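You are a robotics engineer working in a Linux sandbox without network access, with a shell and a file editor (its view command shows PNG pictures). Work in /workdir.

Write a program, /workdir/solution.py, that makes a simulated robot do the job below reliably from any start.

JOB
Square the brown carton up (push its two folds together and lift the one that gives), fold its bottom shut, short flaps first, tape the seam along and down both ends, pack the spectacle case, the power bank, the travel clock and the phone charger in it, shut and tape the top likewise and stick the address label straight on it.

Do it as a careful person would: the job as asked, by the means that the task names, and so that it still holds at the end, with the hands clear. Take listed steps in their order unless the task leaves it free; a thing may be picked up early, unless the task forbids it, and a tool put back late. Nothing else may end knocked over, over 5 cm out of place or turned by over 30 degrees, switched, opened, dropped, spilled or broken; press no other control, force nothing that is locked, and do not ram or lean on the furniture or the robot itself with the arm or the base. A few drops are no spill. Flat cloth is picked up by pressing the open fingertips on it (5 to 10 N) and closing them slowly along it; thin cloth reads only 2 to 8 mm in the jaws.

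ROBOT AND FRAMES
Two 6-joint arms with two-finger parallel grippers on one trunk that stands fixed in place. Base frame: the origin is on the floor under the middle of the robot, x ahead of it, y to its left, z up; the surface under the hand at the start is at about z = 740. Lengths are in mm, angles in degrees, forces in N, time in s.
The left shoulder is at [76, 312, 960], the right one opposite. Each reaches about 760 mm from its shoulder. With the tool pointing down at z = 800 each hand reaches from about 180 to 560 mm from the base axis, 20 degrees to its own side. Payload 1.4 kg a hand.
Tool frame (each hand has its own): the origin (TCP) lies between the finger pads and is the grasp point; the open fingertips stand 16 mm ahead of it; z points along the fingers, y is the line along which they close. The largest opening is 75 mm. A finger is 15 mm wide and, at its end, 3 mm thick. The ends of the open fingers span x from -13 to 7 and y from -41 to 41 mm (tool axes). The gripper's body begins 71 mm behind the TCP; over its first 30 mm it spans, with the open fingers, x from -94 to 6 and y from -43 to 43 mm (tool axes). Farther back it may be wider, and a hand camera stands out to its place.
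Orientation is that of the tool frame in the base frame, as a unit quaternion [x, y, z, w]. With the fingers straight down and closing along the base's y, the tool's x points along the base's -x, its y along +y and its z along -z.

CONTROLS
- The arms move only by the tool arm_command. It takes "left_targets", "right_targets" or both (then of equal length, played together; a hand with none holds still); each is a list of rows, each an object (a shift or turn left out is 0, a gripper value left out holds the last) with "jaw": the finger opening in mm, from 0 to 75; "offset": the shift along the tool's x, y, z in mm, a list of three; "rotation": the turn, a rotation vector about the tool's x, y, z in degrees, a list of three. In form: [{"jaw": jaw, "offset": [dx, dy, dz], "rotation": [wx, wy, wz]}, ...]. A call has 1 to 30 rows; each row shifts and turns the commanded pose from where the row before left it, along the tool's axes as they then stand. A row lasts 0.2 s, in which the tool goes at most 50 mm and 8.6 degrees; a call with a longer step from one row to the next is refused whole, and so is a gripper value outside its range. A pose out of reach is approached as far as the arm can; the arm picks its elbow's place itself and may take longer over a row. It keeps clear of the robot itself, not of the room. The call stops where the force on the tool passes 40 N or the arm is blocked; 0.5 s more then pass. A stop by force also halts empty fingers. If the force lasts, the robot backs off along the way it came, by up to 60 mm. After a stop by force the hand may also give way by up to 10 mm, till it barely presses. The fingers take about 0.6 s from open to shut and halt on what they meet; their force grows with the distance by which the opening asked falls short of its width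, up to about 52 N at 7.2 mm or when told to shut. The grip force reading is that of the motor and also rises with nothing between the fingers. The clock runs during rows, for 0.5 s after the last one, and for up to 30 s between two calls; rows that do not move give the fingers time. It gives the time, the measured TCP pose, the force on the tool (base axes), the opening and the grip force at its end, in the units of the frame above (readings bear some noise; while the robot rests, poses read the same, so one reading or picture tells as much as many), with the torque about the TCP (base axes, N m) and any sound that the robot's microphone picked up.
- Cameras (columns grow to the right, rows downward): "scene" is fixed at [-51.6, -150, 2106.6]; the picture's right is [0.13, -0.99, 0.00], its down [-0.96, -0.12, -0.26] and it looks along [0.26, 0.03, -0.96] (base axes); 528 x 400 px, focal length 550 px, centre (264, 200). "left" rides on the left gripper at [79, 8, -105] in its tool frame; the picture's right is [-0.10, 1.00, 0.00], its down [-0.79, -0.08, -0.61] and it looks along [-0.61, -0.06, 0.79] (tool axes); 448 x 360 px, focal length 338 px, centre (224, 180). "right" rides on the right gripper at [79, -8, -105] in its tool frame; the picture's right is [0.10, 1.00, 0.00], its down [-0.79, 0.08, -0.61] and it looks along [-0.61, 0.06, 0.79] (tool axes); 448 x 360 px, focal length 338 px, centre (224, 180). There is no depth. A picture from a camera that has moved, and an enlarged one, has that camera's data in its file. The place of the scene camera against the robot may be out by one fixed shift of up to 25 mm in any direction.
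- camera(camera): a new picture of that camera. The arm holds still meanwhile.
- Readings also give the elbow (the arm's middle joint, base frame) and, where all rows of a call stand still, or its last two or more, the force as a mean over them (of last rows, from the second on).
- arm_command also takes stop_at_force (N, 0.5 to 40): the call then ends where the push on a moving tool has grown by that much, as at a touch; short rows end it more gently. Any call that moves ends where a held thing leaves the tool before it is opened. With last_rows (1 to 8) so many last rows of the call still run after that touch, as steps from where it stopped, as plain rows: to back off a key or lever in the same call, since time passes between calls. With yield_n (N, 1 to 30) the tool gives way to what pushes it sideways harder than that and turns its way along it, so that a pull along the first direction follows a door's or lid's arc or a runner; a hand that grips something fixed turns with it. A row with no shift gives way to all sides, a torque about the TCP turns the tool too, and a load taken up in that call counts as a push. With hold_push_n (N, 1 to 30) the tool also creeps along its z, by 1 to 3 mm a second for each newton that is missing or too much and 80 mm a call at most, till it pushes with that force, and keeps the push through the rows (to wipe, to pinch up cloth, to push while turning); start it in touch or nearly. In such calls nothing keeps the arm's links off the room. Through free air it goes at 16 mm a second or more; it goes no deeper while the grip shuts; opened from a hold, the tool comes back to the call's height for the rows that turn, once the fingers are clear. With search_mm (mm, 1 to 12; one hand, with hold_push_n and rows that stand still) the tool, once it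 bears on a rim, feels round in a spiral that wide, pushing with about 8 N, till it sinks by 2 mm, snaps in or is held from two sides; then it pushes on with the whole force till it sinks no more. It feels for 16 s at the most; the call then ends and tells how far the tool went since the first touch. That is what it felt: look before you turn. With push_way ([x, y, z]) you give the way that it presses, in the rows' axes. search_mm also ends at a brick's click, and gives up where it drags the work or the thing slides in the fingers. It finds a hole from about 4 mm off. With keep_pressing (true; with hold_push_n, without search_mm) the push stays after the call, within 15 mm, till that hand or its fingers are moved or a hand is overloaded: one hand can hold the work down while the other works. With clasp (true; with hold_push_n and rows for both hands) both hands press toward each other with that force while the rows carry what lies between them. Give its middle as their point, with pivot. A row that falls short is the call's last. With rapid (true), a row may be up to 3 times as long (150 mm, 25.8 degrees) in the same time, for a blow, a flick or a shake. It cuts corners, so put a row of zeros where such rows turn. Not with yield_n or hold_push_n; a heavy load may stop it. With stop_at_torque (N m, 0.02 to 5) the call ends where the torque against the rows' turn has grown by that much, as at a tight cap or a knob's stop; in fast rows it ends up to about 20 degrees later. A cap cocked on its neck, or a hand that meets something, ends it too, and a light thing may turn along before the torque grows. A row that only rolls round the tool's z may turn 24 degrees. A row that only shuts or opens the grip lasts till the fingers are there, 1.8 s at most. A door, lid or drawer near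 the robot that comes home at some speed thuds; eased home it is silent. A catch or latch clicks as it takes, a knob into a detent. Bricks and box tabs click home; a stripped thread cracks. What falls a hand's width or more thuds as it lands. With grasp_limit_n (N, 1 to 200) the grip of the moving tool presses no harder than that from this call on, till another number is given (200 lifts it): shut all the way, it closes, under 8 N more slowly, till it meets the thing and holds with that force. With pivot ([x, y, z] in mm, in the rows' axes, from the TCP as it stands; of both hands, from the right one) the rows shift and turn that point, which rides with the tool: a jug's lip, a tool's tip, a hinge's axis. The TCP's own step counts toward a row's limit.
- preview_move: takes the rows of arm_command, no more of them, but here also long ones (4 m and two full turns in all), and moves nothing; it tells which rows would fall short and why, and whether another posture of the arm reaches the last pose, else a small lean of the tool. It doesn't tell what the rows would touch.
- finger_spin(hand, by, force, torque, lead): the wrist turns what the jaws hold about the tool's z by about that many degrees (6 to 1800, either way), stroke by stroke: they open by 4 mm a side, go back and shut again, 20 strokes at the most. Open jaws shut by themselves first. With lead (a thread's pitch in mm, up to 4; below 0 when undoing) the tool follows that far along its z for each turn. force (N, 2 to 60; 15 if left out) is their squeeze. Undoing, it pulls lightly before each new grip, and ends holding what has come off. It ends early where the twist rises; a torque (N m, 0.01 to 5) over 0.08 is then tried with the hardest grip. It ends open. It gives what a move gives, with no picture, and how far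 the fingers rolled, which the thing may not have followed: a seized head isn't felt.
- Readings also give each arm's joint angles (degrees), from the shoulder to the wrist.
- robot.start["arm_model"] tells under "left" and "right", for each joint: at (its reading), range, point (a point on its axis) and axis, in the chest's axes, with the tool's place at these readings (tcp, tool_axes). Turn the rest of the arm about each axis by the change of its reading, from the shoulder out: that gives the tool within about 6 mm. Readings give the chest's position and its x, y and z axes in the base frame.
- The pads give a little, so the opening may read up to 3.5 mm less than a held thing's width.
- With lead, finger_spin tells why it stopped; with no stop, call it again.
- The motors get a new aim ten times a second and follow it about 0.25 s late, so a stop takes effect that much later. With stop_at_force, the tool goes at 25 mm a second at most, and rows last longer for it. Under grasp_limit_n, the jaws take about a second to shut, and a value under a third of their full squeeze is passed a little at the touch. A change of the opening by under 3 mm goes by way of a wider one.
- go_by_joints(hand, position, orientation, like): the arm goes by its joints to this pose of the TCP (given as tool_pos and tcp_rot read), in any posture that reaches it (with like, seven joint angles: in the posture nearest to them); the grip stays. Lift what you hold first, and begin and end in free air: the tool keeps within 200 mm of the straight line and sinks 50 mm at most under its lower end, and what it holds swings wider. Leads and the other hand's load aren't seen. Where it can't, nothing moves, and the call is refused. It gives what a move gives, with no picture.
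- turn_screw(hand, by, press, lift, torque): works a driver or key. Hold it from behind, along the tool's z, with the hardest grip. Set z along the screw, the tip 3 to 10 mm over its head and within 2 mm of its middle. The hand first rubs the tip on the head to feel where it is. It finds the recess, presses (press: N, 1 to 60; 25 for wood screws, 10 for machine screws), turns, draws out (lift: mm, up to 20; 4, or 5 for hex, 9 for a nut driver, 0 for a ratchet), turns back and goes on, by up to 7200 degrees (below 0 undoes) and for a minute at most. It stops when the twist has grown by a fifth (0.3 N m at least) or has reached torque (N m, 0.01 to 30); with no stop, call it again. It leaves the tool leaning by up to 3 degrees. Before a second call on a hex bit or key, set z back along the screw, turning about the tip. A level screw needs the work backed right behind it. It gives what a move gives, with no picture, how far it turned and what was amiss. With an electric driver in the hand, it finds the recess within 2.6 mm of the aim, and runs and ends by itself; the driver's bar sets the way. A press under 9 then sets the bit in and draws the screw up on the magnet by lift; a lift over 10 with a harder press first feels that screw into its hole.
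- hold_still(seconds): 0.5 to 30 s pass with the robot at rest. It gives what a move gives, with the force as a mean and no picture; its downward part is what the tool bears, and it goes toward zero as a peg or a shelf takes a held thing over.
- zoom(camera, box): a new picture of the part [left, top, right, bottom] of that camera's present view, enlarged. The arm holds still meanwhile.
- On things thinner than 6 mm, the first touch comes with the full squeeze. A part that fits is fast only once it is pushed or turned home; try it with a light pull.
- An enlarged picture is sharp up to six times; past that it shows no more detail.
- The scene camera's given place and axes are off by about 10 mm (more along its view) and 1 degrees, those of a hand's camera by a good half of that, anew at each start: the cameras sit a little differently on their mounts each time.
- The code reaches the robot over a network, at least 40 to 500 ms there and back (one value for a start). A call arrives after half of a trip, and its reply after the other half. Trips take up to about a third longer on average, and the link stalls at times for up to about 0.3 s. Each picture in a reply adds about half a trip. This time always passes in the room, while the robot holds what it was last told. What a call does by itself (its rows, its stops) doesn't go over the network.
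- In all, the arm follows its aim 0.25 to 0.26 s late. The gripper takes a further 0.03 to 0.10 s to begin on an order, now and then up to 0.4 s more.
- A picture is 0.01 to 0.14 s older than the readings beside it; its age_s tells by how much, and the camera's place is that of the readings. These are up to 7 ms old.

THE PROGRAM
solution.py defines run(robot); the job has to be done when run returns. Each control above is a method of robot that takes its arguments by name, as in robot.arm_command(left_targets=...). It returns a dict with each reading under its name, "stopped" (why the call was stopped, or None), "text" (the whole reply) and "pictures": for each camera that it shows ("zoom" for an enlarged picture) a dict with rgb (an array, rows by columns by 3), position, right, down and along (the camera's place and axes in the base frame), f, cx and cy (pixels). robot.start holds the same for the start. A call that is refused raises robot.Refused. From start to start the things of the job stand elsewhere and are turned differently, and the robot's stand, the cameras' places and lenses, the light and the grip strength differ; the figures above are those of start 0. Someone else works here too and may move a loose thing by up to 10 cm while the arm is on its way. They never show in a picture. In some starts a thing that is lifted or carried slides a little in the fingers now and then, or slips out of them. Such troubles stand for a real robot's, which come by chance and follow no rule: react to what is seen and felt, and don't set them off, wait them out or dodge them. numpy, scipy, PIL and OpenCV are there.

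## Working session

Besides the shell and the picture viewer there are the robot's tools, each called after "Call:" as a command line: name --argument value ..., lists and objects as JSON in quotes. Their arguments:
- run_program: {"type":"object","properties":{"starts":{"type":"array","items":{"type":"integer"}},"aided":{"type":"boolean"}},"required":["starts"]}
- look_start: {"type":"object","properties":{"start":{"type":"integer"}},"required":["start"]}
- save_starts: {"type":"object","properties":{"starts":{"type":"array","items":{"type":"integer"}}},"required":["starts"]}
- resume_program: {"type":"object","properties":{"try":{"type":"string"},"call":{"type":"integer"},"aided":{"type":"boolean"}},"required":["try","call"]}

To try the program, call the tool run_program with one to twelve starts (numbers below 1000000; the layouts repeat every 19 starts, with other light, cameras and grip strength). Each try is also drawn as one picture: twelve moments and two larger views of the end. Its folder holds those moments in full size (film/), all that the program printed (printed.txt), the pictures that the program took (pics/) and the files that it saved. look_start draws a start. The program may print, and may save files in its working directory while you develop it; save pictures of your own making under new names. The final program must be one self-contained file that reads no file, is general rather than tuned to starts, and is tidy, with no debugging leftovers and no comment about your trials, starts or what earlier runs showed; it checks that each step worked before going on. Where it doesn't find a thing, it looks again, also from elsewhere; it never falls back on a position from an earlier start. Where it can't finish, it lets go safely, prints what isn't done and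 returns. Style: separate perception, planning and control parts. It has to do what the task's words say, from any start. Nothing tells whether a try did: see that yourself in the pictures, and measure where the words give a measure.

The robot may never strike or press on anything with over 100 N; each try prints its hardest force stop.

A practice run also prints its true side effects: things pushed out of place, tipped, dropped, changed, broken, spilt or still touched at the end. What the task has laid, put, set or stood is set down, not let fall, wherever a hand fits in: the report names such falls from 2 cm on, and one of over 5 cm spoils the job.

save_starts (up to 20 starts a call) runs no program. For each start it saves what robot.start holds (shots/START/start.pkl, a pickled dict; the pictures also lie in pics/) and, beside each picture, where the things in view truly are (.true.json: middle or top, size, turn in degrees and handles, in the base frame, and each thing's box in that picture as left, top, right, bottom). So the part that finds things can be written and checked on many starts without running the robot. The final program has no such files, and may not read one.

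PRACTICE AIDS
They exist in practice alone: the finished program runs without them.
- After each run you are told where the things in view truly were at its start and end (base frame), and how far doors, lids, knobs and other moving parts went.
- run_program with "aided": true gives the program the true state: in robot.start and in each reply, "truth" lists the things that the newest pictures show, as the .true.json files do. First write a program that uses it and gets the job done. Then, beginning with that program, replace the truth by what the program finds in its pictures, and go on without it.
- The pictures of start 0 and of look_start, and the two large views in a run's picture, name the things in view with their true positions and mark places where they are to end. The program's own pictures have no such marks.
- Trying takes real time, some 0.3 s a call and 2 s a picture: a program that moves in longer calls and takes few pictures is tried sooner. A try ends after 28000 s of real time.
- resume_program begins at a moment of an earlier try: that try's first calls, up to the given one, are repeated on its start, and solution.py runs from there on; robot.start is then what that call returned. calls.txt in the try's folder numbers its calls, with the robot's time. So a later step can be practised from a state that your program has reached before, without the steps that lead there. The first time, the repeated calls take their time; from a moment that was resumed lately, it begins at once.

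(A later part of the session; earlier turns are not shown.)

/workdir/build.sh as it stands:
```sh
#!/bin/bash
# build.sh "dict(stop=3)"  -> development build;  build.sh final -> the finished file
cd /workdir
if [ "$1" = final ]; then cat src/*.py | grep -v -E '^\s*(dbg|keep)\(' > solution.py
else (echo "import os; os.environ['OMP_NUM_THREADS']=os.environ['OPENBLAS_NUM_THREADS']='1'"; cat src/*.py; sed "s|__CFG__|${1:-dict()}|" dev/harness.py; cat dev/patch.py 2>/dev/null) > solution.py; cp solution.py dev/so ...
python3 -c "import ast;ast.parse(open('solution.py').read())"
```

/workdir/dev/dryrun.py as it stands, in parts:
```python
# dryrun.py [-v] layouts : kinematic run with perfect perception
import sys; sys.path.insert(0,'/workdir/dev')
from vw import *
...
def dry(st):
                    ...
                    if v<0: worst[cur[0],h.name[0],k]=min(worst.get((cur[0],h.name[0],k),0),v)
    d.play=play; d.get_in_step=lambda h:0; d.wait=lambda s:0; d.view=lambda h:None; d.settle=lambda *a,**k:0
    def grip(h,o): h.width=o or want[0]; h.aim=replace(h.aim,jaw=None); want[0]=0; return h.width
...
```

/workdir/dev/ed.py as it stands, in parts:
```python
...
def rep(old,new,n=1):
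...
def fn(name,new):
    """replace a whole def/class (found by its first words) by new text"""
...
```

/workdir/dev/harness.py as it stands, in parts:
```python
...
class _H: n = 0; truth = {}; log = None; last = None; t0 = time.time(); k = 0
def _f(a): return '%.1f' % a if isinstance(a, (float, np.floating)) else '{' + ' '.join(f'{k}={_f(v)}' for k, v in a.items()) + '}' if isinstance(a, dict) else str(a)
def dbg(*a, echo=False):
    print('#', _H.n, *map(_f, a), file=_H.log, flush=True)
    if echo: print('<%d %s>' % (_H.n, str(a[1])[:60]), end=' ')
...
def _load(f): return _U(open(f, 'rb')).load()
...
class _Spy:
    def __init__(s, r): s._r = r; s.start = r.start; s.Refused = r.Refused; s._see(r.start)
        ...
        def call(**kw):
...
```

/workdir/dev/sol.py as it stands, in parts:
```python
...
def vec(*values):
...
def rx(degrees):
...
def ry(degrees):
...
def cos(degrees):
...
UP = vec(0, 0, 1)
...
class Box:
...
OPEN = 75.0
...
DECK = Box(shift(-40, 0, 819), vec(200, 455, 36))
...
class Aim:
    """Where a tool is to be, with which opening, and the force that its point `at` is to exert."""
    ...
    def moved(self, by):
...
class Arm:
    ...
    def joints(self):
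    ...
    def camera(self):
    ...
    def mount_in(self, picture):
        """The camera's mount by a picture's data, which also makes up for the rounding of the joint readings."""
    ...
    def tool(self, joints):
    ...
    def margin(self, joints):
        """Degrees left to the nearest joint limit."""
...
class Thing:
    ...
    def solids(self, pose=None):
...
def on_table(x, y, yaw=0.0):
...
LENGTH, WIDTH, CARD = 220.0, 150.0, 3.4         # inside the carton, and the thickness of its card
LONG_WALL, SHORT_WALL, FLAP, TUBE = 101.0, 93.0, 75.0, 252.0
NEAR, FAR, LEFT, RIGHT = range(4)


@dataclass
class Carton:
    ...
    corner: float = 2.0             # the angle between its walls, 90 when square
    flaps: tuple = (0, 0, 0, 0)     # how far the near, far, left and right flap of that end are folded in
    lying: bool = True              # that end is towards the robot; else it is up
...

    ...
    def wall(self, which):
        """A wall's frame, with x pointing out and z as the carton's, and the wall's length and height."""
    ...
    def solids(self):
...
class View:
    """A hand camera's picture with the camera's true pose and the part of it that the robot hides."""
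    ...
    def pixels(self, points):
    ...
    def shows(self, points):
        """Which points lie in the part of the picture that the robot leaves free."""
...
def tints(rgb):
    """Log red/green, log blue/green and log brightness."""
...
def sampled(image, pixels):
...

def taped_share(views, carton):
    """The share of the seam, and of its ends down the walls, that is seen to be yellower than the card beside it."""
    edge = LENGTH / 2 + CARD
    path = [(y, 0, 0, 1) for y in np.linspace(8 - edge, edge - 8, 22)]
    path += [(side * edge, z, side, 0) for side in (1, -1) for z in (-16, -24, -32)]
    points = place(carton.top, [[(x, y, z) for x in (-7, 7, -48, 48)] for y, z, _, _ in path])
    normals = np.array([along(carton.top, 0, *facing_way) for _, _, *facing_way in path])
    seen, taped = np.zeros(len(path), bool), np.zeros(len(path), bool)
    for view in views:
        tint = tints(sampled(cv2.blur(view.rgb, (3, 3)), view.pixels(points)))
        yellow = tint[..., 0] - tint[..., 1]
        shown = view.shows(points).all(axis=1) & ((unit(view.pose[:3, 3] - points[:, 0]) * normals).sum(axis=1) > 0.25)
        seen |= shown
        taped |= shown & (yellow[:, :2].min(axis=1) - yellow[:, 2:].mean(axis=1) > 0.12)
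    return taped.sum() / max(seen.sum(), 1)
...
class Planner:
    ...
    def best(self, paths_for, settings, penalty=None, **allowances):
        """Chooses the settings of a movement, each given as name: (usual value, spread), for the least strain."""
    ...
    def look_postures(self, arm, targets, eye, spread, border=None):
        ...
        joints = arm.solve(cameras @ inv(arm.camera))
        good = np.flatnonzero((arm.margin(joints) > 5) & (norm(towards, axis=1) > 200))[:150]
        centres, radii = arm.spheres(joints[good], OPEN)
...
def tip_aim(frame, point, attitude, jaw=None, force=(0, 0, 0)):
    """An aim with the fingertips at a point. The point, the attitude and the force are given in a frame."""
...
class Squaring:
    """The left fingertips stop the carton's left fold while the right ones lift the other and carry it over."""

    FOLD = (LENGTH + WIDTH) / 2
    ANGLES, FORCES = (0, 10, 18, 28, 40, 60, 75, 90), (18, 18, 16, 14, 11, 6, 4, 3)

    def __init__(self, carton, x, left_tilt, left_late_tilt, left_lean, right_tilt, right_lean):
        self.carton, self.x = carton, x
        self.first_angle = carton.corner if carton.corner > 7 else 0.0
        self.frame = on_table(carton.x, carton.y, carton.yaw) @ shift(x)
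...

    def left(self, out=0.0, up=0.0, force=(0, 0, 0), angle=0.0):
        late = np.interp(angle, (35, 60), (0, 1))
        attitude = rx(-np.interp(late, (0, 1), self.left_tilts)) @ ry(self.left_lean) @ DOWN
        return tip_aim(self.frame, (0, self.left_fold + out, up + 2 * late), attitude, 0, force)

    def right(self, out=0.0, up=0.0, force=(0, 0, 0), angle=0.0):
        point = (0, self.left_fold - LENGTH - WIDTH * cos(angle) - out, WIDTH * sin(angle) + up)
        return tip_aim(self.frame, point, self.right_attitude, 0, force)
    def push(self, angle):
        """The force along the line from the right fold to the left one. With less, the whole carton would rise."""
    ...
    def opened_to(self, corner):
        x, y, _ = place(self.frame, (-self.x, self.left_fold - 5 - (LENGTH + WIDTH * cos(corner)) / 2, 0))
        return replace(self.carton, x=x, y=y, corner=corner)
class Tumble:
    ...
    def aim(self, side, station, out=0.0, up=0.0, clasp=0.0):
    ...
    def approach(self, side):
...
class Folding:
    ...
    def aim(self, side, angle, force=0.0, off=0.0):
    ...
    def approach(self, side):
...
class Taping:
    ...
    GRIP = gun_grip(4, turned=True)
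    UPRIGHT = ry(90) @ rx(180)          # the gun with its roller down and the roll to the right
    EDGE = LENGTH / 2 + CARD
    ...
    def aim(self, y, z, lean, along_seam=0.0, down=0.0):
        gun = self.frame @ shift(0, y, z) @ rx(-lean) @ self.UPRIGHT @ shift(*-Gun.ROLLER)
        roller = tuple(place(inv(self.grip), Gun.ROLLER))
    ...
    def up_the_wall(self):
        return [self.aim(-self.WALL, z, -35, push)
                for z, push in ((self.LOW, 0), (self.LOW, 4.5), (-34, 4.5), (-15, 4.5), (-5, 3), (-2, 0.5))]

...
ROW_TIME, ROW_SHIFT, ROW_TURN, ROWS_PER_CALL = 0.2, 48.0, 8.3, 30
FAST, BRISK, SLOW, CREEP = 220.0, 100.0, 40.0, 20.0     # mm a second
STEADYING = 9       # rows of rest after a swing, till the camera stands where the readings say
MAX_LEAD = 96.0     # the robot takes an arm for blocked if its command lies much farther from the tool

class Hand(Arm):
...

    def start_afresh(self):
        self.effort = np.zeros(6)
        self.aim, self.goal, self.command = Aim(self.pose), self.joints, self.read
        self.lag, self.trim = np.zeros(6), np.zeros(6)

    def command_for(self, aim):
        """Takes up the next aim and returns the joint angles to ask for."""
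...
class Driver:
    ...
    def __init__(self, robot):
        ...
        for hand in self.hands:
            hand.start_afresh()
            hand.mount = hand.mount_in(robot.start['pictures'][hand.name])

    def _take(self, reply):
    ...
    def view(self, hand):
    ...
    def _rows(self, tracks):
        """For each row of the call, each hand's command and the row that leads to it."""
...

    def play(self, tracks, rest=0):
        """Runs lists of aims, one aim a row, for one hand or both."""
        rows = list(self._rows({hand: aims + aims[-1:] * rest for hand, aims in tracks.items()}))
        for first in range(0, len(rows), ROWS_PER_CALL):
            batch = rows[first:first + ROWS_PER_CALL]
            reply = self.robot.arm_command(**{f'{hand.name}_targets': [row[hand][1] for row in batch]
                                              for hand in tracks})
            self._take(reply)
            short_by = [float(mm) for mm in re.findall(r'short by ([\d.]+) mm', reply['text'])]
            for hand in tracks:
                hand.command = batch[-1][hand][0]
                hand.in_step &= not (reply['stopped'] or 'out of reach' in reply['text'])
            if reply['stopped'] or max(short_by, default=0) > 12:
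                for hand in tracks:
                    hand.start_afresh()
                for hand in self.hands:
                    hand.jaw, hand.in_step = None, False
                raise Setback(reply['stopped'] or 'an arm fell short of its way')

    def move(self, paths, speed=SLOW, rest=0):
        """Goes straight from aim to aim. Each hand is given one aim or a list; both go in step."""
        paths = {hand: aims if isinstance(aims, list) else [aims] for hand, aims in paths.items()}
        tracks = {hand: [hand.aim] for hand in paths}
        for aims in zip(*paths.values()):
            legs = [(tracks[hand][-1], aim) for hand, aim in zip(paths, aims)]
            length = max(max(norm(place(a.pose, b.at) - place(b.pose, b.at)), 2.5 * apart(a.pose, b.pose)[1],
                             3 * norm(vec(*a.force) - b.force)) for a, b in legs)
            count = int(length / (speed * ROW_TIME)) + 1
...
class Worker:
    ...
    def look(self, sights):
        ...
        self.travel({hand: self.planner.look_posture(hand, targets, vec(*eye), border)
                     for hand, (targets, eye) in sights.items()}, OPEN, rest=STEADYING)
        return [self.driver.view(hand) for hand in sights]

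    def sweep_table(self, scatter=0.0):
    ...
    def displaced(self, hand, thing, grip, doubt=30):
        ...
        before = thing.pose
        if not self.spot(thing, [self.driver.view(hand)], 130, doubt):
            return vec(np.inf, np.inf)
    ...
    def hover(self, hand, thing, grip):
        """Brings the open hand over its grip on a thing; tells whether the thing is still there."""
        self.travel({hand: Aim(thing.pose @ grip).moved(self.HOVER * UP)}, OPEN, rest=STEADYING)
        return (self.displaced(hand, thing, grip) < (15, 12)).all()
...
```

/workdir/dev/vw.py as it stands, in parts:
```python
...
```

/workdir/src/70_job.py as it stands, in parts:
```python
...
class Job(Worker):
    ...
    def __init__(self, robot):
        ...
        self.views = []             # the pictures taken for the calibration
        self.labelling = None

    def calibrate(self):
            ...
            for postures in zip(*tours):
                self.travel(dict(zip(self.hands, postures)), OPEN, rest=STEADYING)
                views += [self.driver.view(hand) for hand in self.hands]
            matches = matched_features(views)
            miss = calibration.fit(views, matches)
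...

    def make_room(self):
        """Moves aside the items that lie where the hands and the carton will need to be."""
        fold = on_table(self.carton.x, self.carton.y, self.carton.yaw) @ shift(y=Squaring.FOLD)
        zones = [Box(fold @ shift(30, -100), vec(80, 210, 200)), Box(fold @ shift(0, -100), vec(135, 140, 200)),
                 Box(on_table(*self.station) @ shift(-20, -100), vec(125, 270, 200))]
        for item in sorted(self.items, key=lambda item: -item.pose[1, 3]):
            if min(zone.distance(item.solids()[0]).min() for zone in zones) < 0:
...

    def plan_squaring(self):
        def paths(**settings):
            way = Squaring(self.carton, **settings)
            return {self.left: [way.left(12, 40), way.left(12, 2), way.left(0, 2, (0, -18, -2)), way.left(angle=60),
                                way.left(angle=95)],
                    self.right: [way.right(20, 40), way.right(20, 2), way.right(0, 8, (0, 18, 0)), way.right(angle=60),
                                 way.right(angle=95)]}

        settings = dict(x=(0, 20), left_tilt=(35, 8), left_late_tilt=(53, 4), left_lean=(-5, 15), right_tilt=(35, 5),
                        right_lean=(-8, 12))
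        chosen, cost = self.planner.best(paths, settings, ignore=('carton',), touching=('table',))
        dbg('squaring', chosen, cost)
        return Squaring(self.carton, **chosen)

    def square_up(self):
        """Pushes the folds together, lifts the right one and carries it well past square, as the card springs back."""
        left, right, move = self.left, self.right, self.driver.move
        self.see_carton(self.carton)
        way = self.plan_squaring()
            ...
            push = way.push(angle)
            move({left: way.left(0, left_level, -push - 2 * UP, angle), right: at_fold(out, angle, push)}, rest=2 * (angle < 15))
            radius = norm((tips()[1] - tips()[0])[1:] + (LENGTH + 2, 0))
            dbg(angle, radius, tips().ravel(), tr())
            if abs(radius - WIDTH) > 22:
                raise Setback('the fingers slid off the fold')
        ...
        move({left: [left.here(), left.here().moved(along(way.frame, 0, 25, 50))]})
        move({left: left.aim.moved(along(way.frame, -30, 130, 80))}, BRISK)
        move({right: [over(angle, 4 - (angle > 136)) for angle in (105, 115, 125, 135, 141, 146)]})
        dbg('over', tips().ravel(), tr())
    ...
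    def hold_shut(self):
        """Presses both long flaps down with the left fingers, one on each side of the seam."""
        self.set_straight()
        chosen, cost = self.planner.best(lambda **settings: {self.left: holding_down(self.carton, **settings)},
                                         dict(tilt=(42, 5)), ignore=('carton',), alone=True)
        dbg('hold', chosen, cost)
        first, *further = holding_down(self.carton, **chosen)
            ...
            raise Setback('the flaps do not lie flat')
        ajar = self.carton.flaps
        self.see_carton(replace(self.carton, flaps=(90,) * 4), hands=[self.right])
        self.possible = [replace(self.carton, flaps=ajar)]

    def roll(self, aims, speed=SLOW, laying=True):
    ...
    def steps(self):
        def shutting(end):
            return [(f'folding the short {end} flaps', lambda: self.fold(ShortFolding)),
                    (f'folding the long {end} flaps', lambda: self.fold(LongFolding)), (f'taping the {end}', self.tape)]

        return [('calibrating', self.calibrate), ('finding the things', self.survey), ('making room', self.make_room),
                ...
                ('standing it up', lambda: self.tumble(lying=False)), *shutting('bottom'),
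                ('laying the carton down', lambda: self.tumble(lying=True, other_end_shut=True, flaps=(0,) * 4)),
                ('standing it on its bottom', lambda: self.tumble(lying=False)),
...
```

View /workdir/v/a.png

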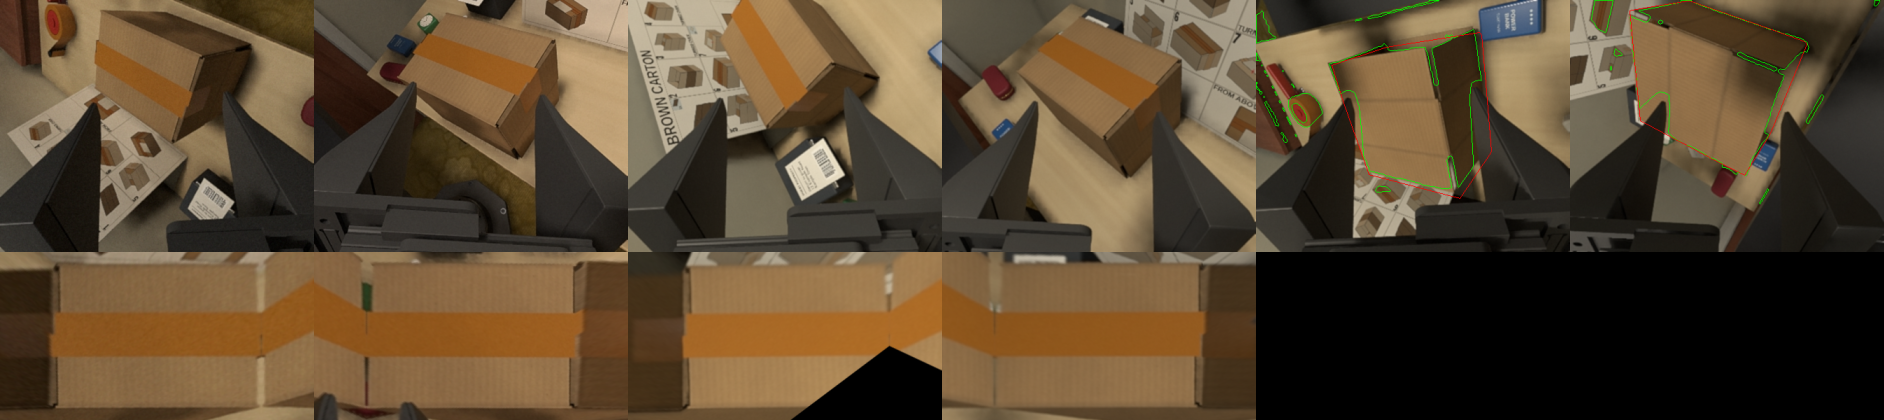

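```bash
cd /workdir && cat > /tmp/e.py <<'EOF'
import sys; sys.path.insert(0,'/workdir/dev')
from ed import *
fn('start_afresh','''
    def start_afresh(self):
        self.effort = np.zeros(6)
        self.aim, self.goal, self.jaw = Aim(self.pose), self.joints, None
        self.lag, self.trim, self.in_step = np.zeros(6), np.zeros(6), False
''')
rep('''            hand.start_afresh()
            hand.mount = hand.mount_in(robot.start['pictures'][hand.name])
''','''            hand.start_afresh()
            hand.command, hand.mount = hand.read, hand.mount_in(robot.start['pictures'][hand.name])
''')
fn('play','''
    def play(self, tracks, rest=0):
        """Runs lists of aims, one aim a row, for one hand or both. A row that falls short ends the robot's call."""
        rows = list(self._rows({hand: aims + aims[-1:] * rest for hand, aims in tracks.items()}))
        missed = 0.0
        while rows:
            batch = rows[:ROWS_PER_CALL]
            reply = self.robot.arm_command(**{f'{hand.name}_targets': [row[hand][1] for row in batch]
                                              for hand in tracks})
            self._take(reply)
            short = re.search(r'\\(row (\\d+):.*?short by ([\\d.]+) mm and ([\\d.]+) deg', reply['text'])
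            done = int(short[1]) if short else len(batch)
            missed += float(short[2]) + float(short[3]) + 1 if short else 0
            dbg(*leads(tracks, batch, reply))
            for hand in tracks:
                hand.command = hand.read if reply['stopped'] else batch[done - 1][hand][0]
                hand.in_step &= not short
            if reply['stopped'] or missed > 20:
                for hand in self.hands:
                    hand.start_afresh()
                raise Setback(reply['stopped'] or 'an arm fell short of its way')
            rows = rows[done:]

    def steady(self, hands):
        """After a swing, the cameras stand where the readings say only a second into the next call."""
        self.play({hand: [hand.aim] for hand in hands}, rest=4)
''')
rep('''STEADYING = 9       # rows of rest after a swing, till the camera stands where the readings say
''','')
rep('''in sights.items()}, OPEN, rest=STEADYING)
        return [self.driver.view(hand) for hand in sights]
''','''in sights.items()}, OPEN)
        return self.driver.views(sights)
''')
rep('''OPEN, rest=STEADYING)
                views += [self.driver.view(hand) for hand in self.hands]
''','''OPEN)
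                views += self.driver.views(self.hands)
''')
rep('''.moved(self.HOVER * UP)}, OPEN, rest=STEADYING)''','''.moved(self.HOVER * UP)}, OPEN)''')
rep('''[self.driver.view(hand)], 130, doubt)''','''self.driver.views([hand], swung=doubt > 1), 130, doubt)''')
fn('steady','')
fn('view','''
    def views(self, hands, swung=True):
        """After a swing, the cameras stand where the readings say only a second into the next call."""
        if swung:
            self.play({hand: [hand.aim] for hand in hands}, rest=3)
        return [View(self.robot.camera(camera=hand.name)['pictures'][hand.name], hand, self.hands[hand is self.left])
                for hand in hands]
''')
rep('''(arm.margin(joints) > 5) & (norm(towards, axis=1) > 200))[:150]''','''(arm.margin(joints) > 5) & (np.abs(joints[:, 4] - 90) < 70) & (norm(towards, axis=1) > 200))[:150]''')
rep('MAX_LEAD = 96.0','MAX_LEAD = 88.0')
# tape check
rep('''that is seen to be yellower than the card beside it."""''','''that is seen to differ from the card beside it."""''')
rep('''        yellow = tint[..., 0] - tint[..., 1]
''','''        unlike = norm((tint[:, :2] - tint[:, 2:].mean(axis=1, keepdims=True)).mean(axis=1) * (1, 1, 0.3), axis=1)
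''')
rep('''(yellow[:, :2].min(axis=1) - yellow[:, 2:].mean(axis=1) > 0.12)''','''(unlike > np.where(normals[:, 2] > 0.5, 0.13, 0.06))
        dbg('unlike', (100 * unlike[shown][[*range(0, shown.sum() - 3, 5), -3, -2, -1]]).astype(int)) if shown.sum() > 3 else 0''')
rep('''((self.LOW, 0), (self.LOW, 4.5), (-34, 4.5), (-15, 4.5)''','''((self.LOW, 0), (self.LOW, 6), (-34, 5.5), (-15, 4.5)''')
# squaring
rep('''(18, 18, 16, 14, 11, 6, 4, 3)''','''(15, 15, 14, 11, 8, 4, 3, 3)''')
rep('''    def __init__(self, carton, x, left_tilt, left_late_tilt, left_lean, right_tilt, right_lean):
        self.carton, self.x = carton, x
''','''    def __init__(self, carton, slide, x, left_tilt, left_late_tilt, left_lean, right_tilt, right_lean):
        self.carton, self.slide, self.x = carton, slide, x
''')
rep('''    """The left fingertips stop the carton's left fold while the right ones lift the other and carry it over."""
''','''    """The left fingertips stop the carton's left fold while the right ones lift the other and carry it over.

    As it begins to open, both slide it away from the robot by `slide`, or its flaps would catch under the deck.
    """
''')
rep('''        return tip_aim(self.frame, (0, self.left_fold + out, up + 2 * late), attitude, 0, force)
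''','''        return tip_aim(self.frame, (self.slid(angle), self.left_fold + out, up + 2 * late), attitude, 0, force)
''')
rep('''        point = (0, self.left_fold - LENGTH - WIDTH * cos(angle) - out,''','''        point = (self.slid(angle), self.left_fold - LENGTH - WIDTH * cos(angle) - out,''')
rep('''    def left(self, out=0.0, up=0.0''','''    def slid(self, angle):
        return np.interp(angle - self.first_angle, (4, 12), (0, self.slide))

    def left(self, out=0.0, up=0.0''')
rep('''ANGLES, FORCES = (0, 10, 18, 28, 40, 60, 75, 90), (15, 15, 14, 11, 8, 4, 3, 3)''','''ANGLES, FORCES = (0, 5, 12, 19, 28, 40, 60, 75, 90), (15, 15, 15, 14, 11, 8, 4, 3, 3)''')
rep('''(-self.x, self.left_fold - 5''','''(self.slide - self.x, self.left_fold - 5''')
fn('plan_squaring','''
    def plan_squaring(self):
        reach = np.vstack(self.carton.solids())[:, 0]
        slide = max(min(DECK.corners()[:, 0].max() + 48 - reach.min(), self.leaflet_foot(self.carton.y) - 14 - reach.max()), 0)

        def paths(**settings):
            way = Squaring(self.carton, slide, **settings)
            return {self.left: [way.left(12, 40), way.left(12, 2), way.left(0, 2, -way.push(0) - 2 * UP),
                                way.left(angle=60), way.left(angle=95), way.left(150, 130, angle=95)],
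                    self.right: [way.right(20, 40), way.right(20, 2), way.right(0, 8, way.push(0)),
                                 way.right(angle=60), way.right(angle=95), way.right(angle=140)]}

        settings = dict(x=(0, 12), left_tilt=(38, 8), left_late_tilt=(53, 4), left_lean=(-5, 15), right_tilt=(35, 5),
                        right_lean=(-8, 12))
        chosen, cost = self.planner.best(paths, settings, ignore=('carton',), touching=('table',))
        dbg('squaring', slide, chosen, cost)
        return Squaring(self.carton, slide, **chosen)
''')
rep('''        move({left: left.aim.moved(along(way.frame, -30, 130, 80))}, BRISK)
''','''        move({left: way.left(135, 130, angle=95)}, BRISK)
''')
rep('''            if abs(radius - WIDTH) > 22:''','''            if abs(radius + 3 - WIDTH) > 15:''')
rep('''rest=2 * (angle < 15))''','''rest=angle < 15)''')
s=open('dev/harness.py').read()
s=s.replace("def dbg(*a, echo=False):\n","""def leads(tracks, batch, reply):
    m = re.search(r'in row (\\d+)', reply['stopped'] or ''); row = batch[int(m[1]) - 1 if m else -1]; o = []
    for h in tracks:
        d = apart(h.tool(row[h][0]), h.tool(h.read))
        if d[0] > 95 or m: o += ['lead', h.name[0], '%.0f/%.0f' % d, np.round(row[h][0] - h.read).astype(int)]
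    return o
def dbg(*a, echo=False):
    if not a: return
""")
open('dev/harness.py','w').write(s)
s=open('dev/dryrun.py').read().replace("d.view=lambda h:None","d.views=lambda h,**k:[None]"); open('dev/dryrun.py','w').write(s)
EOF
python3 /tmp/e.py; grep -n "\.view(" src/*.py; ./build.sh; dev/py <<'EOF'
sol._H.log=sys.stdout
for f in ['runs/093_start12/k_0243_carton.pkl','runs/093_start16/k_0329_carton.pkl','runs/093_start16/k_0281_carton.pkl','runs/083_start9/k_0491_carton.pkl','runs/082_start9/k_0450_carton.pkl','runs/093_start12/k_0204_carton.pkl']:
    (e,views,l,found),truth=sol._load(f); print(f[5:], np.round(found.flaps), round(taped_share(views,found),2))
EOF
STOP=6 python3 dev/dryrun.py -v 0 | grep -E '==|4:|5:'
```

```text
# 0 unlike [68 63 60 57 53 20 26 22]
# 0 unlike [62 66 66 68 68 12 12 10]
093_start12/k_0243_carton.pkl [90. 90. 90. 90.] 1.0
# 0 unlike [58 57 55 54 15 11 12]
# 0 unlike [59 62 66 65 68 67 14 13]
093_start16/k_0329_carton.pkl [90. 90. 90. 90.] 1.0
# 0 unlike [ 9  2  1  1 35  0  1  3]
# 0 unlike [23 12 12 17 15 12 14 17]
093_start16/k_0281_carton.pkl [90. 90. 90. 90.] 0.75
# 0 unlike [ 7 44 52 53 52 18 17 17]
# 0 unlike [ 6 43 58 61 65  2  7 15]
083_start9/k_0491_carton.pkl [90. 90. 90. 90.] 0.93
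# 0 unlike [8 1 1 1 1 1 0]
082_start9/k_0450_carton.pkl [90. 90. 90. 90.] 0.0
# 0 unlike [0 1 1 1 2 1 1]
093_start12/k_0204_carton.pkl [90. 90. 90. 90.] 0.0
== 0 flat 271,-113/5 st 405 cpu 25 
    4:squaring 63.5 {x=-21.0 left_tilt=26.5 left_late_tilt=55.2 left_lean=16.0 right_tilt=35.1 right_lean=5.2} 87.6 l3s16:table=-3 l3s16:l clock=-13 G0l1s-17=14
    5:tumble {middle=-9.0 short_by=9.5 x=15.3 z=-4.8 turning_x=-12.0 yaw=-11.2} 33.7 l7J4=85 l1*J4=-86 pen17.7
    5:tumble {middle=-20.0 short_by=0.0 x=0.0 z=0.0 turning_x=0.0 yaw=0.0} 0.1  pen0.1
    5:tumble {middle=-12.9 short_by=7.2 x=8.4 z=-1.7 turning_x=-0.8 yaw=-11.5} 26.2 l7J4=83 l1*J4=-85 pen20.2
```

```bash
cd /workdir && cat > /tmp/e.py <<'EOF'
import sys; sys.path.insert(0,'/workdir/dev')
from ed import *
fn('taped_share','''
def taped_share(views, carton):
    """The share of the seam in view that is yellower than the card beside it."""
    points = place(carton.top, [[(x, y, 0) for x in (-7, 7, -48, 48)] for y in np.linspace(-0.45, 0.45, 20) * LENGTH])
    seen, taped = np.zeros(len(points), bool), np.zeros(len(points), bool)
    for view in views:
        tint = tints(sampled(cv2.blur(view.rgb, (3, 3)), view.pixels(points)))
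        yellow, shown = tint[..., 0] - tint[..., 1], view.shows(points).all(axis=1)
        seen |= shown
        taped |= shown & (yellow[:, :2].max(axis=1) - yellow[:, 2:].mean(axis=1) > 0.2)
    return taped.sum() / max(seen.sum(), 1)
''')
fn('taped','')
fn('tape','''
    def tape(self, end):
        """Lays one strip up the right wall, along the seam and down the left wall."""
        if end not in self.taped:
            self.hold_shut()
            way = self.plan_taping()
            self.pick_up(self.right, self.gun, lambda: (way.grip,))
            far, near = way.approach()
            self.travel({self.right: far}, speed=1.5 * BRISK)
            self.driver.move({self.right: near})
            self.driver.settle(self.right, tolerance=1.5)
            self.lay_strip(way)
            self.taped.add(end)
            self.set_down(self.right, self.gun, way.grip, self.gun.pose)
        self.see_carton(replace(self.carton, flaps=SHUT))
        dbg('taped', '%.2f' % taped_share(self.carton_views, self.carton))
        if taped_share(self.carton_views, self.carton) < 0.75:
            self.taped.remove(end)
            raise Setback('the seam is not covered')
''')
rep('''        ajar = self.carton.flaps
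        self.see_carton(replace(self.carton, flaps=(90,) * 4), hands=[self.right])
        self.possible = [replace(self.carton, flaps=ajar)]
''','''        self.see_carton(replace(self.carton, flaps=SHUT), hands=[self.right])
        self.possible = [replace(self.carton, flaps=AJAR)]
''')
rep('''one on each side of the seam."""
        self.set_straight()
''','''one on each side of the seam."""
        if self.carton.flaps == SHUT:
            self.see_carton(replace(self.carton, flaps=AJAR), loose=(3, 15, 15))
        self.set_straight()
''')
rep('''NEAR, FAR, LEFT, RIGHT = range(4)
''','''NEAR, FAR, LEFT, RIGHT = range(4)
UPRIGHT, AJAR, SHUT = (0, 0, 0, 0), (55, 55, 88, 88), (90, 90, 90, 90)      # the flaps' angles
''')
rep('flaps: tuple = (0, 0, 0, 0)     #','flaps: tuple = UPRIGHT          #')
rep('flaps=(0,) * 4','flaps=UPRIGHT')
rep('    UPRIGHT = ry(90) @ rx(180)          #','    STANDING = ry(90) @ rx(180)         #'); rep('self.UPRIGHT','self.STANDING')
rep('''self.fold(LongFolding)), (f'taping the {end}', self.tape)]''','''self.fold(LongFolding)),
                    (f'taping the {end}', lambda: self.tape(end))]''')
rep('''        self.labelling = None
''','''        self.taped = set()          # the ends of the carton that have their strip
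        self.labelling = None
''')
rep('''    def plan_squaring(self):
        reach = np.vstack(self.carton.solids())[:, 0]
        slide = max(min(DECK.corners()[:, 0].max() + 48 - reach.min(), self.leaflet_foot(self.carton.y) - 14 - reach.max()), 0)
''','''    def plan_squaring(self):
        slide = self.needed_slide()
''')
rep('''    def make_room(self):
''','''    def needed_slide(self):
        """How far the flat carton has to go from the robot, and can go, before it is opened."""
        reach = np.vstack(self.carton.solids())[:, 0]
        return max(min(DECK.corners()[:, 0].max() + 48 - reach.min(), self.leaflet_foot(self.carton.y) - 14 - reach.max()), 0)

    def make_room(self):
''')
rep('''        fold = on_table(self.carton.x, self.carton.y, self.carton.yaw) @ shift(y=Squaring.FOLD)
        zones = [Box(fold @ shift(30, -100), vec(80, 210, 200)), Box(fold @ shift(0, -100), vec(135, 140, 200)),
                 Box(on_table(*self.station) @ shift(-20, -100), vec(125, 270, 200))]
''','''        zones = [Box(on_table(*self.station) @ shift(-20, -100), vec(125, 270, 200))]
        for slid in (0, self.needed_slide()):
            fold = on_table(self.carton.x, self.carton.y, self.carton.yaw) @ shift(slid, Squaring.FOLD)
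            zones += [Box(fold @ shift(25, -80), vec(90, 230, 200)), Box(fold @ shift(0, -100), vec(135, 140, 200))]
''')
EOF
python3 /tmp/e.py; ./build.sh; STOP=5 python3 dev/dryrun.py -v 0 14 18| grep -E '==|4:|5:|FAIL'
```

```text
== 0 flat 271,-113/5 st 405 cpu 14 
    4:squaring 63.5 {x=8.5 left_tilt=37.0 left_late_tilt=51.2 left_lean=8.5 right_tilt=32.9 right_lean=-1.5} 4.8 
== 14 flat 305,-81/4 st 399 cpu 13 
    4:squaring 27.8 {x=5.2 left_tilt=37.8 left_late_tilt=51.5 left_lean=-6.8 right_tilt=33.1 right_lean=1.0} 2.3 
== 18 flat 291,-139/10 st 395 cpu 8 
    4:squaring 11.8 {x=8.0 left_tilt=36.5 left_late_tilt=51.2 left_lean=7.5 right_tilt=32.7 right_lean=-2.0} 4.3 
```

Call:
run_program --starts '[0,4,12,16]' --aided true

```text
start 0: the program ran to its end; ended at 636 s after 273 calls; force stops 0; side effects: none; picture: runs/095_start0/film.png
truly, at the start (base frame, mm): spectacle case middle [346.0, 208.0, 757.0], turned -148.0 degrees; brown carton inside top [226.0, -117.0, 818.0], turned -85.0 degrees; power bank middle [306.0, 68.0, 751.0], turned -61.0 degrees; travel clock middle [428.0, 79.0, 753.0], turned 6.0 degrees; phone charger middle [523.0, 230.0, 754.0], turned -112.0 degrees; address label middle [530.0, 94.0, 815.0], turned -96.0 degrees; brown carton left wall middle [267.0, -78.0, 748.0], turned to 2.0 degrees (shut 90.0, open 0.0); brown carton back wall middle [283.0, -262.0, 751.0], turned to 178.0 degrees (shut 90.0, open 0.0); brown carton front top flap middle [359.0, -105.0, 742.0], turned to 0.0 degrees (shut 90.0, open 0.0); brown carton left top flap middle [352.0, -70.0, 748.0], turned to 0.0 degrees (shut 90.0, open 0.0); brown carton back top flap middle [372.0, -254.0, 751.0], turned to 0.0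 degrees (shut 90.0, open 0.0); brown carton left bottom flap middle [183.0, -85.0, 748.0], turned to 0.0 degrees (shut 90.0, open 0.0); brown carton front bottom flap middle [182.0, -120.0, 742.0], turned to 0.0 degrees (shut 90.0, open 0.0); brown carton back bottom flap middle [195.0, -270.0, 751.0], turned to 0.0 degrees (shut 90.0, open 0.0); carton leaflet middle [569.0, -210.0, 883.0], turned -90.0 degrees; label feeder middle [556.0, 91.0, 777.0], turned -96.0 degrees
truly, at the end (base frame, mm): brown carton middle [365.0, -105.0, 742.0], turned -95.0 degrees; spectacle case middle [330.0, 226.0, 757.0], turned -90.0 degrees; power bank middle [446.0, 306.0, 751.0], turned -46.0 degrees; travel clock middle [334.0, 308.0, 753.0], turned -92.0 degrees; phone charger middle [523.0, 230.0, 754.0], turned -112.0 degrees; address label middle [530.0, 94.0, 815.0], turned -96.0 degrees; brown carton back bottom flap middle [276.0, -116.0, 894.0], turned to 0.2 degrees (shut 90.0, open 0.0); brown carton left bottom flap middle [290.0, 5.0, 819.0], turned to -0.0 degrees (shut 90.0, open 0.0); brown carton back wall middle [364.0, -124.0, 894.0], turned to 97.4 degrees (shut 90.0, open 0.0); brown carton right bottom flap middle [270.0, -218.0, 818.0], turned to -0.0 degrees (shut 90.0, open 0.0); brown carton left wall middle [375.0, -3.0, 818.0], turned to 82.6 degrees (shut 90.0, open 0.0); brown carton right wall middle [355.0, -226.0, 818.0], turned to 82.6 degrees (shut 90.0, open 0.0); brown carton left top flap middle [459.0, -11.0, 818.0], turned to 0.5 degrees (shut 90.0, open 0.0); brown carton back top flap middle [452.0, -132.0, 894.0], turned to 0.1 degrees (shut 90.0, open 0.0); brown carton right top flap middle [439.0, -234.0, 818.0], turned to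 -0.2 degrees (shut 90.0, open 0.0); brown carton front bottom flap middle [277.0, -97.0, 742.0], turned to -0.2 degrees (shut 90.0, open 0.0)
truly, parts that move: brown carton left wall turns from 90 (shut) to 0 (open) degrees: 2 at the start, 2 to 135 on the way, 82.6 at the end; brown carton back wall turns from 90 (shut) to 0 (open) degrees: 178 at the start, 45 to 178 on the way, 97.4 at the end; brown carton front top flap turns from 90 (shut) to 0 (open) degrees: 0 at the start, 0 to 8.4 on the way, 0.2 at the end; brown carton left top flap turns from 90 (shut) to 0 (open) degrees: 0 at the start, 0 to 0.5 on the way, 0.5 at the end; brown carton back top flap turns from 90 (shut) to 0 (open) degrees: 0 at the start, 0 to 0.1 on the way, 0.1 at the end; brown carton left bottom flap turns from 90 (shut) to 0 (open) degrees: 0 at the start, 0 to 0 on the way, -0 at the end; brown carton front bottom flap turns from 90 (shut) to 0 (open) degrees: 0 at the start, -0.2 to 1.2 on the way, -0.2 at the end; brown carton back bottom flap turns from 90 (shut) to 0 (open) degrees: 0 at the start, 0 to 0.2 on the way, 0.2 at the end
1@50 2@75 3@126 4@143 5@180 <204 the carton did not turn over> <232 the carton did not turn over> <273 the carton did not turn over> FAIL 5 standing it up 273 Setback('the carton did not turn over')
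real 436 cpu 70

start 4: the program ran to its end; ended at 1267 s after 680 calls; force stops 0; side effects: none; picture: runs/095_start4/film.png
truly, at the start (base frame, mm): brown carton middle [370.0, -259.0, 742.0], turned -101.0 degrees; spectacle case middle [428.0, 152.0, 757.0], turned -109.0 degrees; brown carton inside top [326.0, -250.0, 818.0], turned -101.0 degrees; power bank middle [299.0, -6.0, 751.0], turned 149.0 degrees; travel clock middle [418.0, -35.0, 753.0], turned 119.0 degrees; phone charger middle [609.0, 191.0, 754.0], turned -96.0 degrees; address label middle [589.0, 67.0, 815.0], turned -86.0 degrees; brown carton left bottom flap middle [293.0, -208.0, 748.0], turned to 0.0 degrees (shut 90.0, open 0.0); brown carton left wall middle [376.0, -225.0, 748.0], turned to 2.0 degrees (shut 90.0, open 0.0); brown carton front bottom flap middle [282.0, -242.0, 742.0], turned to 0.0 degrees (shut 90.0, open 0.0); brown carton left top flap middle [460.0, -241.0, 748.0], turned to 0.0 degrees (shut 90.0, open 0.0); brown carton front top flap middle [457.0, -276.0, 742.0], turned to 0.0 degrees (shut 90.0, open 0.0); brown carton back bottom flap middle [253.0, -389.0, 751.0], turned to 0.0 degrees (shut 90.0, open 0.0); brown carton back wall middle [340.0, -406.0, 751.0], turned to 178.0 degrees (shut 90.0, open 0.0); carton leaflet middle [598.0, -236.0, 883.0], turned -87.0 degrees; brown carton back top flap middle [427.0, -423.0, 751.0], turned to 0.0 degrees (shut 90.0, open 0.0)
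truly, at the end (base frame, mm): brown carton middle [486.0, -124.0, 792.0], turned -93.0 degrees; spectacle case middle [458.0, -122.0, 764.0], turned 177.0 degrees; brown carton inside top [409.0, -119.0, 748.0], turned -93.0 degrees; power bank middle [389.0, -158.0, 759.0], turned 179.0 degrees; travel clock middle [396.0, -76.0, 760.0], turned -92.0 degrees; phone charger middle [335.0, 77.0, 754.0], turned -101.0 degrees; address label middle [589.0, 67.0, 815.0], turned -86.0 degrees; brown carton back top flap middle [332.0, -112.0, 881.0], turned to -0.6 degrees (shut 90.0, open 0.0); brown carton left top flap middle [416.0, -7.0, 877.0], turned to 1.1 degrees (shut 90.0, open 0.0); brown carton back wall middle [333.0, -112.0, 792.0], turned to 89.1 degrees (shut 90.0, open 0.0); brown carton left wall middle [416.0, -6.0, 792.0], turned to 90.9 degrees (shut 90.0, open 0.0); brown carton front top flap middle [487.0, -124.0, 881.0], turned to -0.8 degrees (shut 90.0, open 0.0); brown carton left bottom flap middle [413.0, -44.0, 746.0], turned to 90.0 degrees (shut 90.0, open 0.0); brown carton right top flap middle [403.0, -229.0, 877.0], turned to -0.0 degrees (shut 90.0, open 0.0); brown carton back bottom flap middle [371.0, -114.0, 742.0], turned to 90.0 degrees (shut 90.0, open 0.0); brown carton front bottom flap middle [448.0, -121.0, 742.0], turned to 90.3 degrees (shut 90.0, open 0.0)
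truly, parts that move: brown carton left bottom flap turns from 90 (shut) to 0 (open) degrees: 0 at the start, 0 to 150.9 on the way, 90 at the end; brown carton left wall turns from 90 (shut) to 0 (open) degrees: 2 at the start, 2 to 135 on the way, 90.9 at the end; brown carton front bottom flap turns from 90 (shut) to 0 (open) degrees: 0 at the start, 0 to 90.6 on the way, 90.3 at the end; brown carton left top flap turns from 90 (shut) to 0 (open) degrees: 0 at the start, 0 to 2.3 on the way, 1.1 at the end; brown carton front top flap turns from 90 (shut) to 0 (open) degrees: 0 at the start, -0.8 to 0.9 on the way, -0.8 at the end; brown carton back bottom flap turns from 90 (shut) to 0 (open) degrees: 0 at the start, 0 to 90.5 on the way, 90 at the end; brown carton back wall turns from 90 (shut) to 0 (open) degrees: 178 at the start, 45 to 178 on the way, 89.1 at the end; brown carton back top flap turns from 90 (shut) to 0 (open) degrees: 0 at the start, -0.6 to 2.8 on the way, -0.6 at the end
1@53 2@78 3@115 4@130 5@167 <172 the hands missed the carton> 6@191 7@218 8@235 9@301 10@313 11@336 12@378 13@425 14@474 <550 the phone charger could not be gripped> <611 the phone charger could not be gripped> <680 the phone charger could not be gripped> FAIL 14 packing the phone charger 680 Setback('the phone charger could not be gripped')
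real 892 cpu 111

start 12: the program ran to its end; ended at 1559 s after 764 calls; force stops 0; side effects: none; picture: runs/095_start12/film.png
truly, at the start (base frame, mm): brown carton middle [490.0, -195.0, 742.0], turned -90.0 degrees; spectacle case middle [369.0, 173.0, 757.0], turned 14.0 degrees; brown carton inside top [445.0, -195.0, 818.0], turned -90.0 degrees; power bank middle [445.0, 24.0, 751.0], turned 100.0 degrees; travel clock middle [546.0, 218.0, 753.0], turned -15.0 degrees; phone charger middle [571.0, 114.0, 754.0], turned 31.0 degrees; address label middle [660.0, 70.0, 815.0], turned -90.0 degrees; brown carton left bottom flap middle [405.0, -160.0, 748.0], turned to 0.0 degrees (shut 90.0, open 0.0); brown carton front bottom flap middle [401.0, -195.0, 742.0], turned to 0.0 degrees (shut 90.0, open 0.0); brown carton left wall middle [490.0, -160.0, 748.0], turned to 2.0 degrees (shut 90.0, open 0.0); brown carton back bottom flap middle [401.0, -345.0, 751.0], turned to 0.0 degrees (shut 90.0, open 0.0); brown carton back wall middle [490.0, -345.0, 751.0], turned to 178.0 degrees (shut 90.0, open 0.0); brown carton left top flap middle [575.0, -160.0, 748.0], turned to 0.0 degrees (shut 90.0, open 0.0); brown carton front top flap middle [579.0, -195.0, 742.0], turned to 0.0 degrees (shut 90.0, open 0.0); brown carton back top flap middle [579.0, -345.0, 751.0], turned to 0.0 degrees (shut 90.0, open 0.0); carton leaflet middle [718.0, -260.0, 883.0], turned -90.0 degrees
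truly, at the end (base frame, mm): brown carton middle [493.0, -123.0, 792.0], turned -88.0 degrees; address label middle [387.0, -113.0, 846.0], turned -177.0 degrees; brown carton right top flap middle [419.0, -199.0, 837.0], turned to 92.5 degrees (shut 90.0, open 0.0); brown carton right wall middle [420.0, -237.0, 792.0], turned to 90.2 degrees (shut 90.0, open 0.0); brown carton back top flap middle [377.0, -126.0, 843.0], turned to 90.3 degrees (shut 90.0, open 0.0); brown carton back wall middle [339.0, -128.0, 792.0], turned to 89.8 degrees (shut 90.0, open 0.0); brown carton front top flap middle [454.0, -124.0, 843.0], turned to 90.2 degrees (shut 90.0, open 0.0); brown carton left top flap middle [413.0, -52.0, 839.0], turned to 90.0 degrees (shut 90.0, open 0.0); red tape gun middle [531.0, -589.0, 769.0], turned 5.0 degrees
truly, parts that move: brown carton left bottom flap turns from 90 (shut) to 0 (open) degrees: 0 at the start, 0 to 155.2 on the way, 89.7 at the end; brown carton front bottom flap turns from 90 (shut) to 0 (open) degrees: 0 at the start, -0.1 to 90.7 on the way, 90 at the end; brown carton left wall turns from 90 (shut) to 0 (open) degrees: 2 at the start, 2 to 135 on the way, 90.2 at the end; brown carton back bottom flap turns from 90 (shut) to 0 (open) degrees: 0 at the start, -0.1 to 90.6 on the way, 90 at the end; brown carton back wall turns from 90 (shut) to 0 (open) degrees: 178 at the start, 45 to 178 on the way, 89.8 at the end; brown carton left top flap turns from 90 (shut) to 0 (open) degrees: 0 at the start, 0 to 138.5 on the way, 90 at the end; brown carton front top flap turns from 90 (shut) to 0 (open) degrees: 0 at the start, -2.9 to 90.5 on the way, 90.2 at the end; brown carton back top flap turns from 90 (shut) to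 0 (open) degrees: 0 at the start, 0 to 90.5 on the way, 90.3 at the end
1@50 2@76 3@96 4@111 <130 the fingers slid off the fold> 5@174 6@184 7@211 8@228 9@295 10@306 11@318 <364 the spectacle case could not be gripped> 12@417 13@464 14@511 15@584 16@601 <613 a flap did not go down> 17@647 18@701 19@717 20@736 21@757 22@762 23@764 real 1152 cpu 120

start 16: the program ran to its end; ended at 556 s after 220 calls; force stops 0; side effects: none; picture: runs/095_start16/film.png
truly, at the start (base frame, mm): spectacle case middle [288.0, 232.0, 757.0], turned 174.0 degrees; brown carton inside top [295.0, -195.0, 818.0], turned -90.0 degrees; power bank middle [216.0, 51.0, 751.0], turned 1.0 degrees; travel clock middle [511.0, 181.0, 753.0], turned -37.0 degrees; phone charger middle [401.0, 166.0, 754.0], turned -56.0 degrees; address label middle [510.0, 70.0, 815.0], turned -90.0 degrees; brown carton left wall middle [340.0, -160.0, 748.0], turned to 2.0 degrees (shut 90.0, open 0.0); brown carton left bottom flap middle [255.0, -160.0, 748.0], turned to 0.0 degrees (shut 90.0, open 0.0); brown carton front bottom flap middle [251.0, -195.0, 742.0], turned to 0.0 degrees (shut 90.0, open 0.0); brown carton left top flap middle [425.0, -160.0, 748.0], turned to 0.0 degrees (shut 90.0, open 0.0); brown carton front top flap middle [429.0, -195.0, 742.0], turned to 0.0 degrees (shut 90.0, open 0.0); brown carton back wall middle [340.0, -345.0, 751.0], turned to 178.0 degrees (shut 90.0, open 0.0); brown carton back bottom flap middle [251.0, -345.0, 751.0], turned to 0.0 degrees (shut 90.0, open 0.0); carton leaflet middle [568.0, -260.0, 883.0], turned -90.0 degrees; brown carton back top flap middle [429.0, -345.0, 751.0], turned to 0.0 degrees (shut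 90.0, open 0.0); label feeder middle [536.0, 70.0, 777.0], turned -90.0 degrees
truly, at the end (base frame, mm): brown carton middle [321.0, -101.0, 850.0], turned -95.0 degrees; spectacle case middle [288.0, 232.0, 757.0], turned 174.0 degrees; brown carton inside top [367.0, -105.0, 926.0], turned -95.0 degrees; power bank middle [216.0, 51.0, 751.0], turned 1.0 degrees; travel clock middle [511.0, 181.0, 753.0], turned -37.0 degrees; phone charger middle [401.0, 166.0, 754.0], turned -56.0 degrees; address label middle [510.0, 70.0, 815.0], turned -90.0 degrees; brown carton right bottom flap middle [334.0, -229.0, 960.0], turned to -0.0 degrees (shut 90.0, open 0.0); brown carton back bottom flap middle [407.0, -138.0, 1000.0], turned to 0.1 degrees (shut 90.0, open 0.0); brown carton front bottom flap middle [278.0, -97.0, 927.0], turned to -0.8 degrees (shut 90.0, open 0.0); brown carton right wall middle [375.0, -233.0, 886.0], turned to 78.6 degrees (shut 90.0, open 0.0); brown carton left bottom flap middle [356.0, -7.0, 961.0], turned to -0.0 degrees (shut 90.0, open 0.0); brown carton back wall middle [450.0, -142.0, 923.0], turned to 101.4 degrees (shut 90.0, open 0.0); brown carton right top flap middle [416.0, -236.0, 812.0], turned to 0.4 degrees (shut 90.0, open 0.0); brown carton left wall middle [397.0, -10.0, 886.0], turned to 78.6 degrees (shut 90.0, open 0.0); brown carton back top flap middle [493.0, -146.0, 845.0], turned to 0.1 degrees (shut 90.0, open 0.0)
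truly, parts that move: brown carton left wall turns from 90 (shut) to 0 (open) degrees: 2 at the start, 2 to 135 on the way, 78.6 at the end; brown carton left bottom flap turns from 90 (shut) to 0 (open) degrees: 0 at the start, 0 to 0 on the way, -0 at the end; brown carton front bottom flap turns from 90 (shut) to 0 (open) degrees: 0 at the start, -0.8 to 2.1 on the way, -0.8 at the end; brown carton left top flap turns from 90 (shut) to 0 (open) degrees: 0 at the start, 0 to 0.6 on the way, 0.6 at the end; brown carton front top flap turns from 90 (shut) to 0 (open) degrees: 0 at the start, 0 to 2.7 on the way, 2.7 at the end; brown carton back wall turns from 90 (shut) to 0 (open) degrees: 178 at the start, 45 to 178 on the way, 101.4 at the end; brown carton back bottom flap turns from 90 (shut) to 0 (open) degrees: 0 at the start, 0 to 0.1 on the way, 0.1 at the end; brown carton back top flap turns from 90 (shut) to 0 (open) degrees: 0 at the start, 0 to 0.1 on the way, 0.1 at the end
1@54 2@79 3@80 4@96 5@135 <147 the carton did not turn over> <176 the carton did not turn over> <220 the carton is not as it should be> FAIL 5 standing it up 220 Setback('the carton is not as it should be')
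real 383 cpu 72
```

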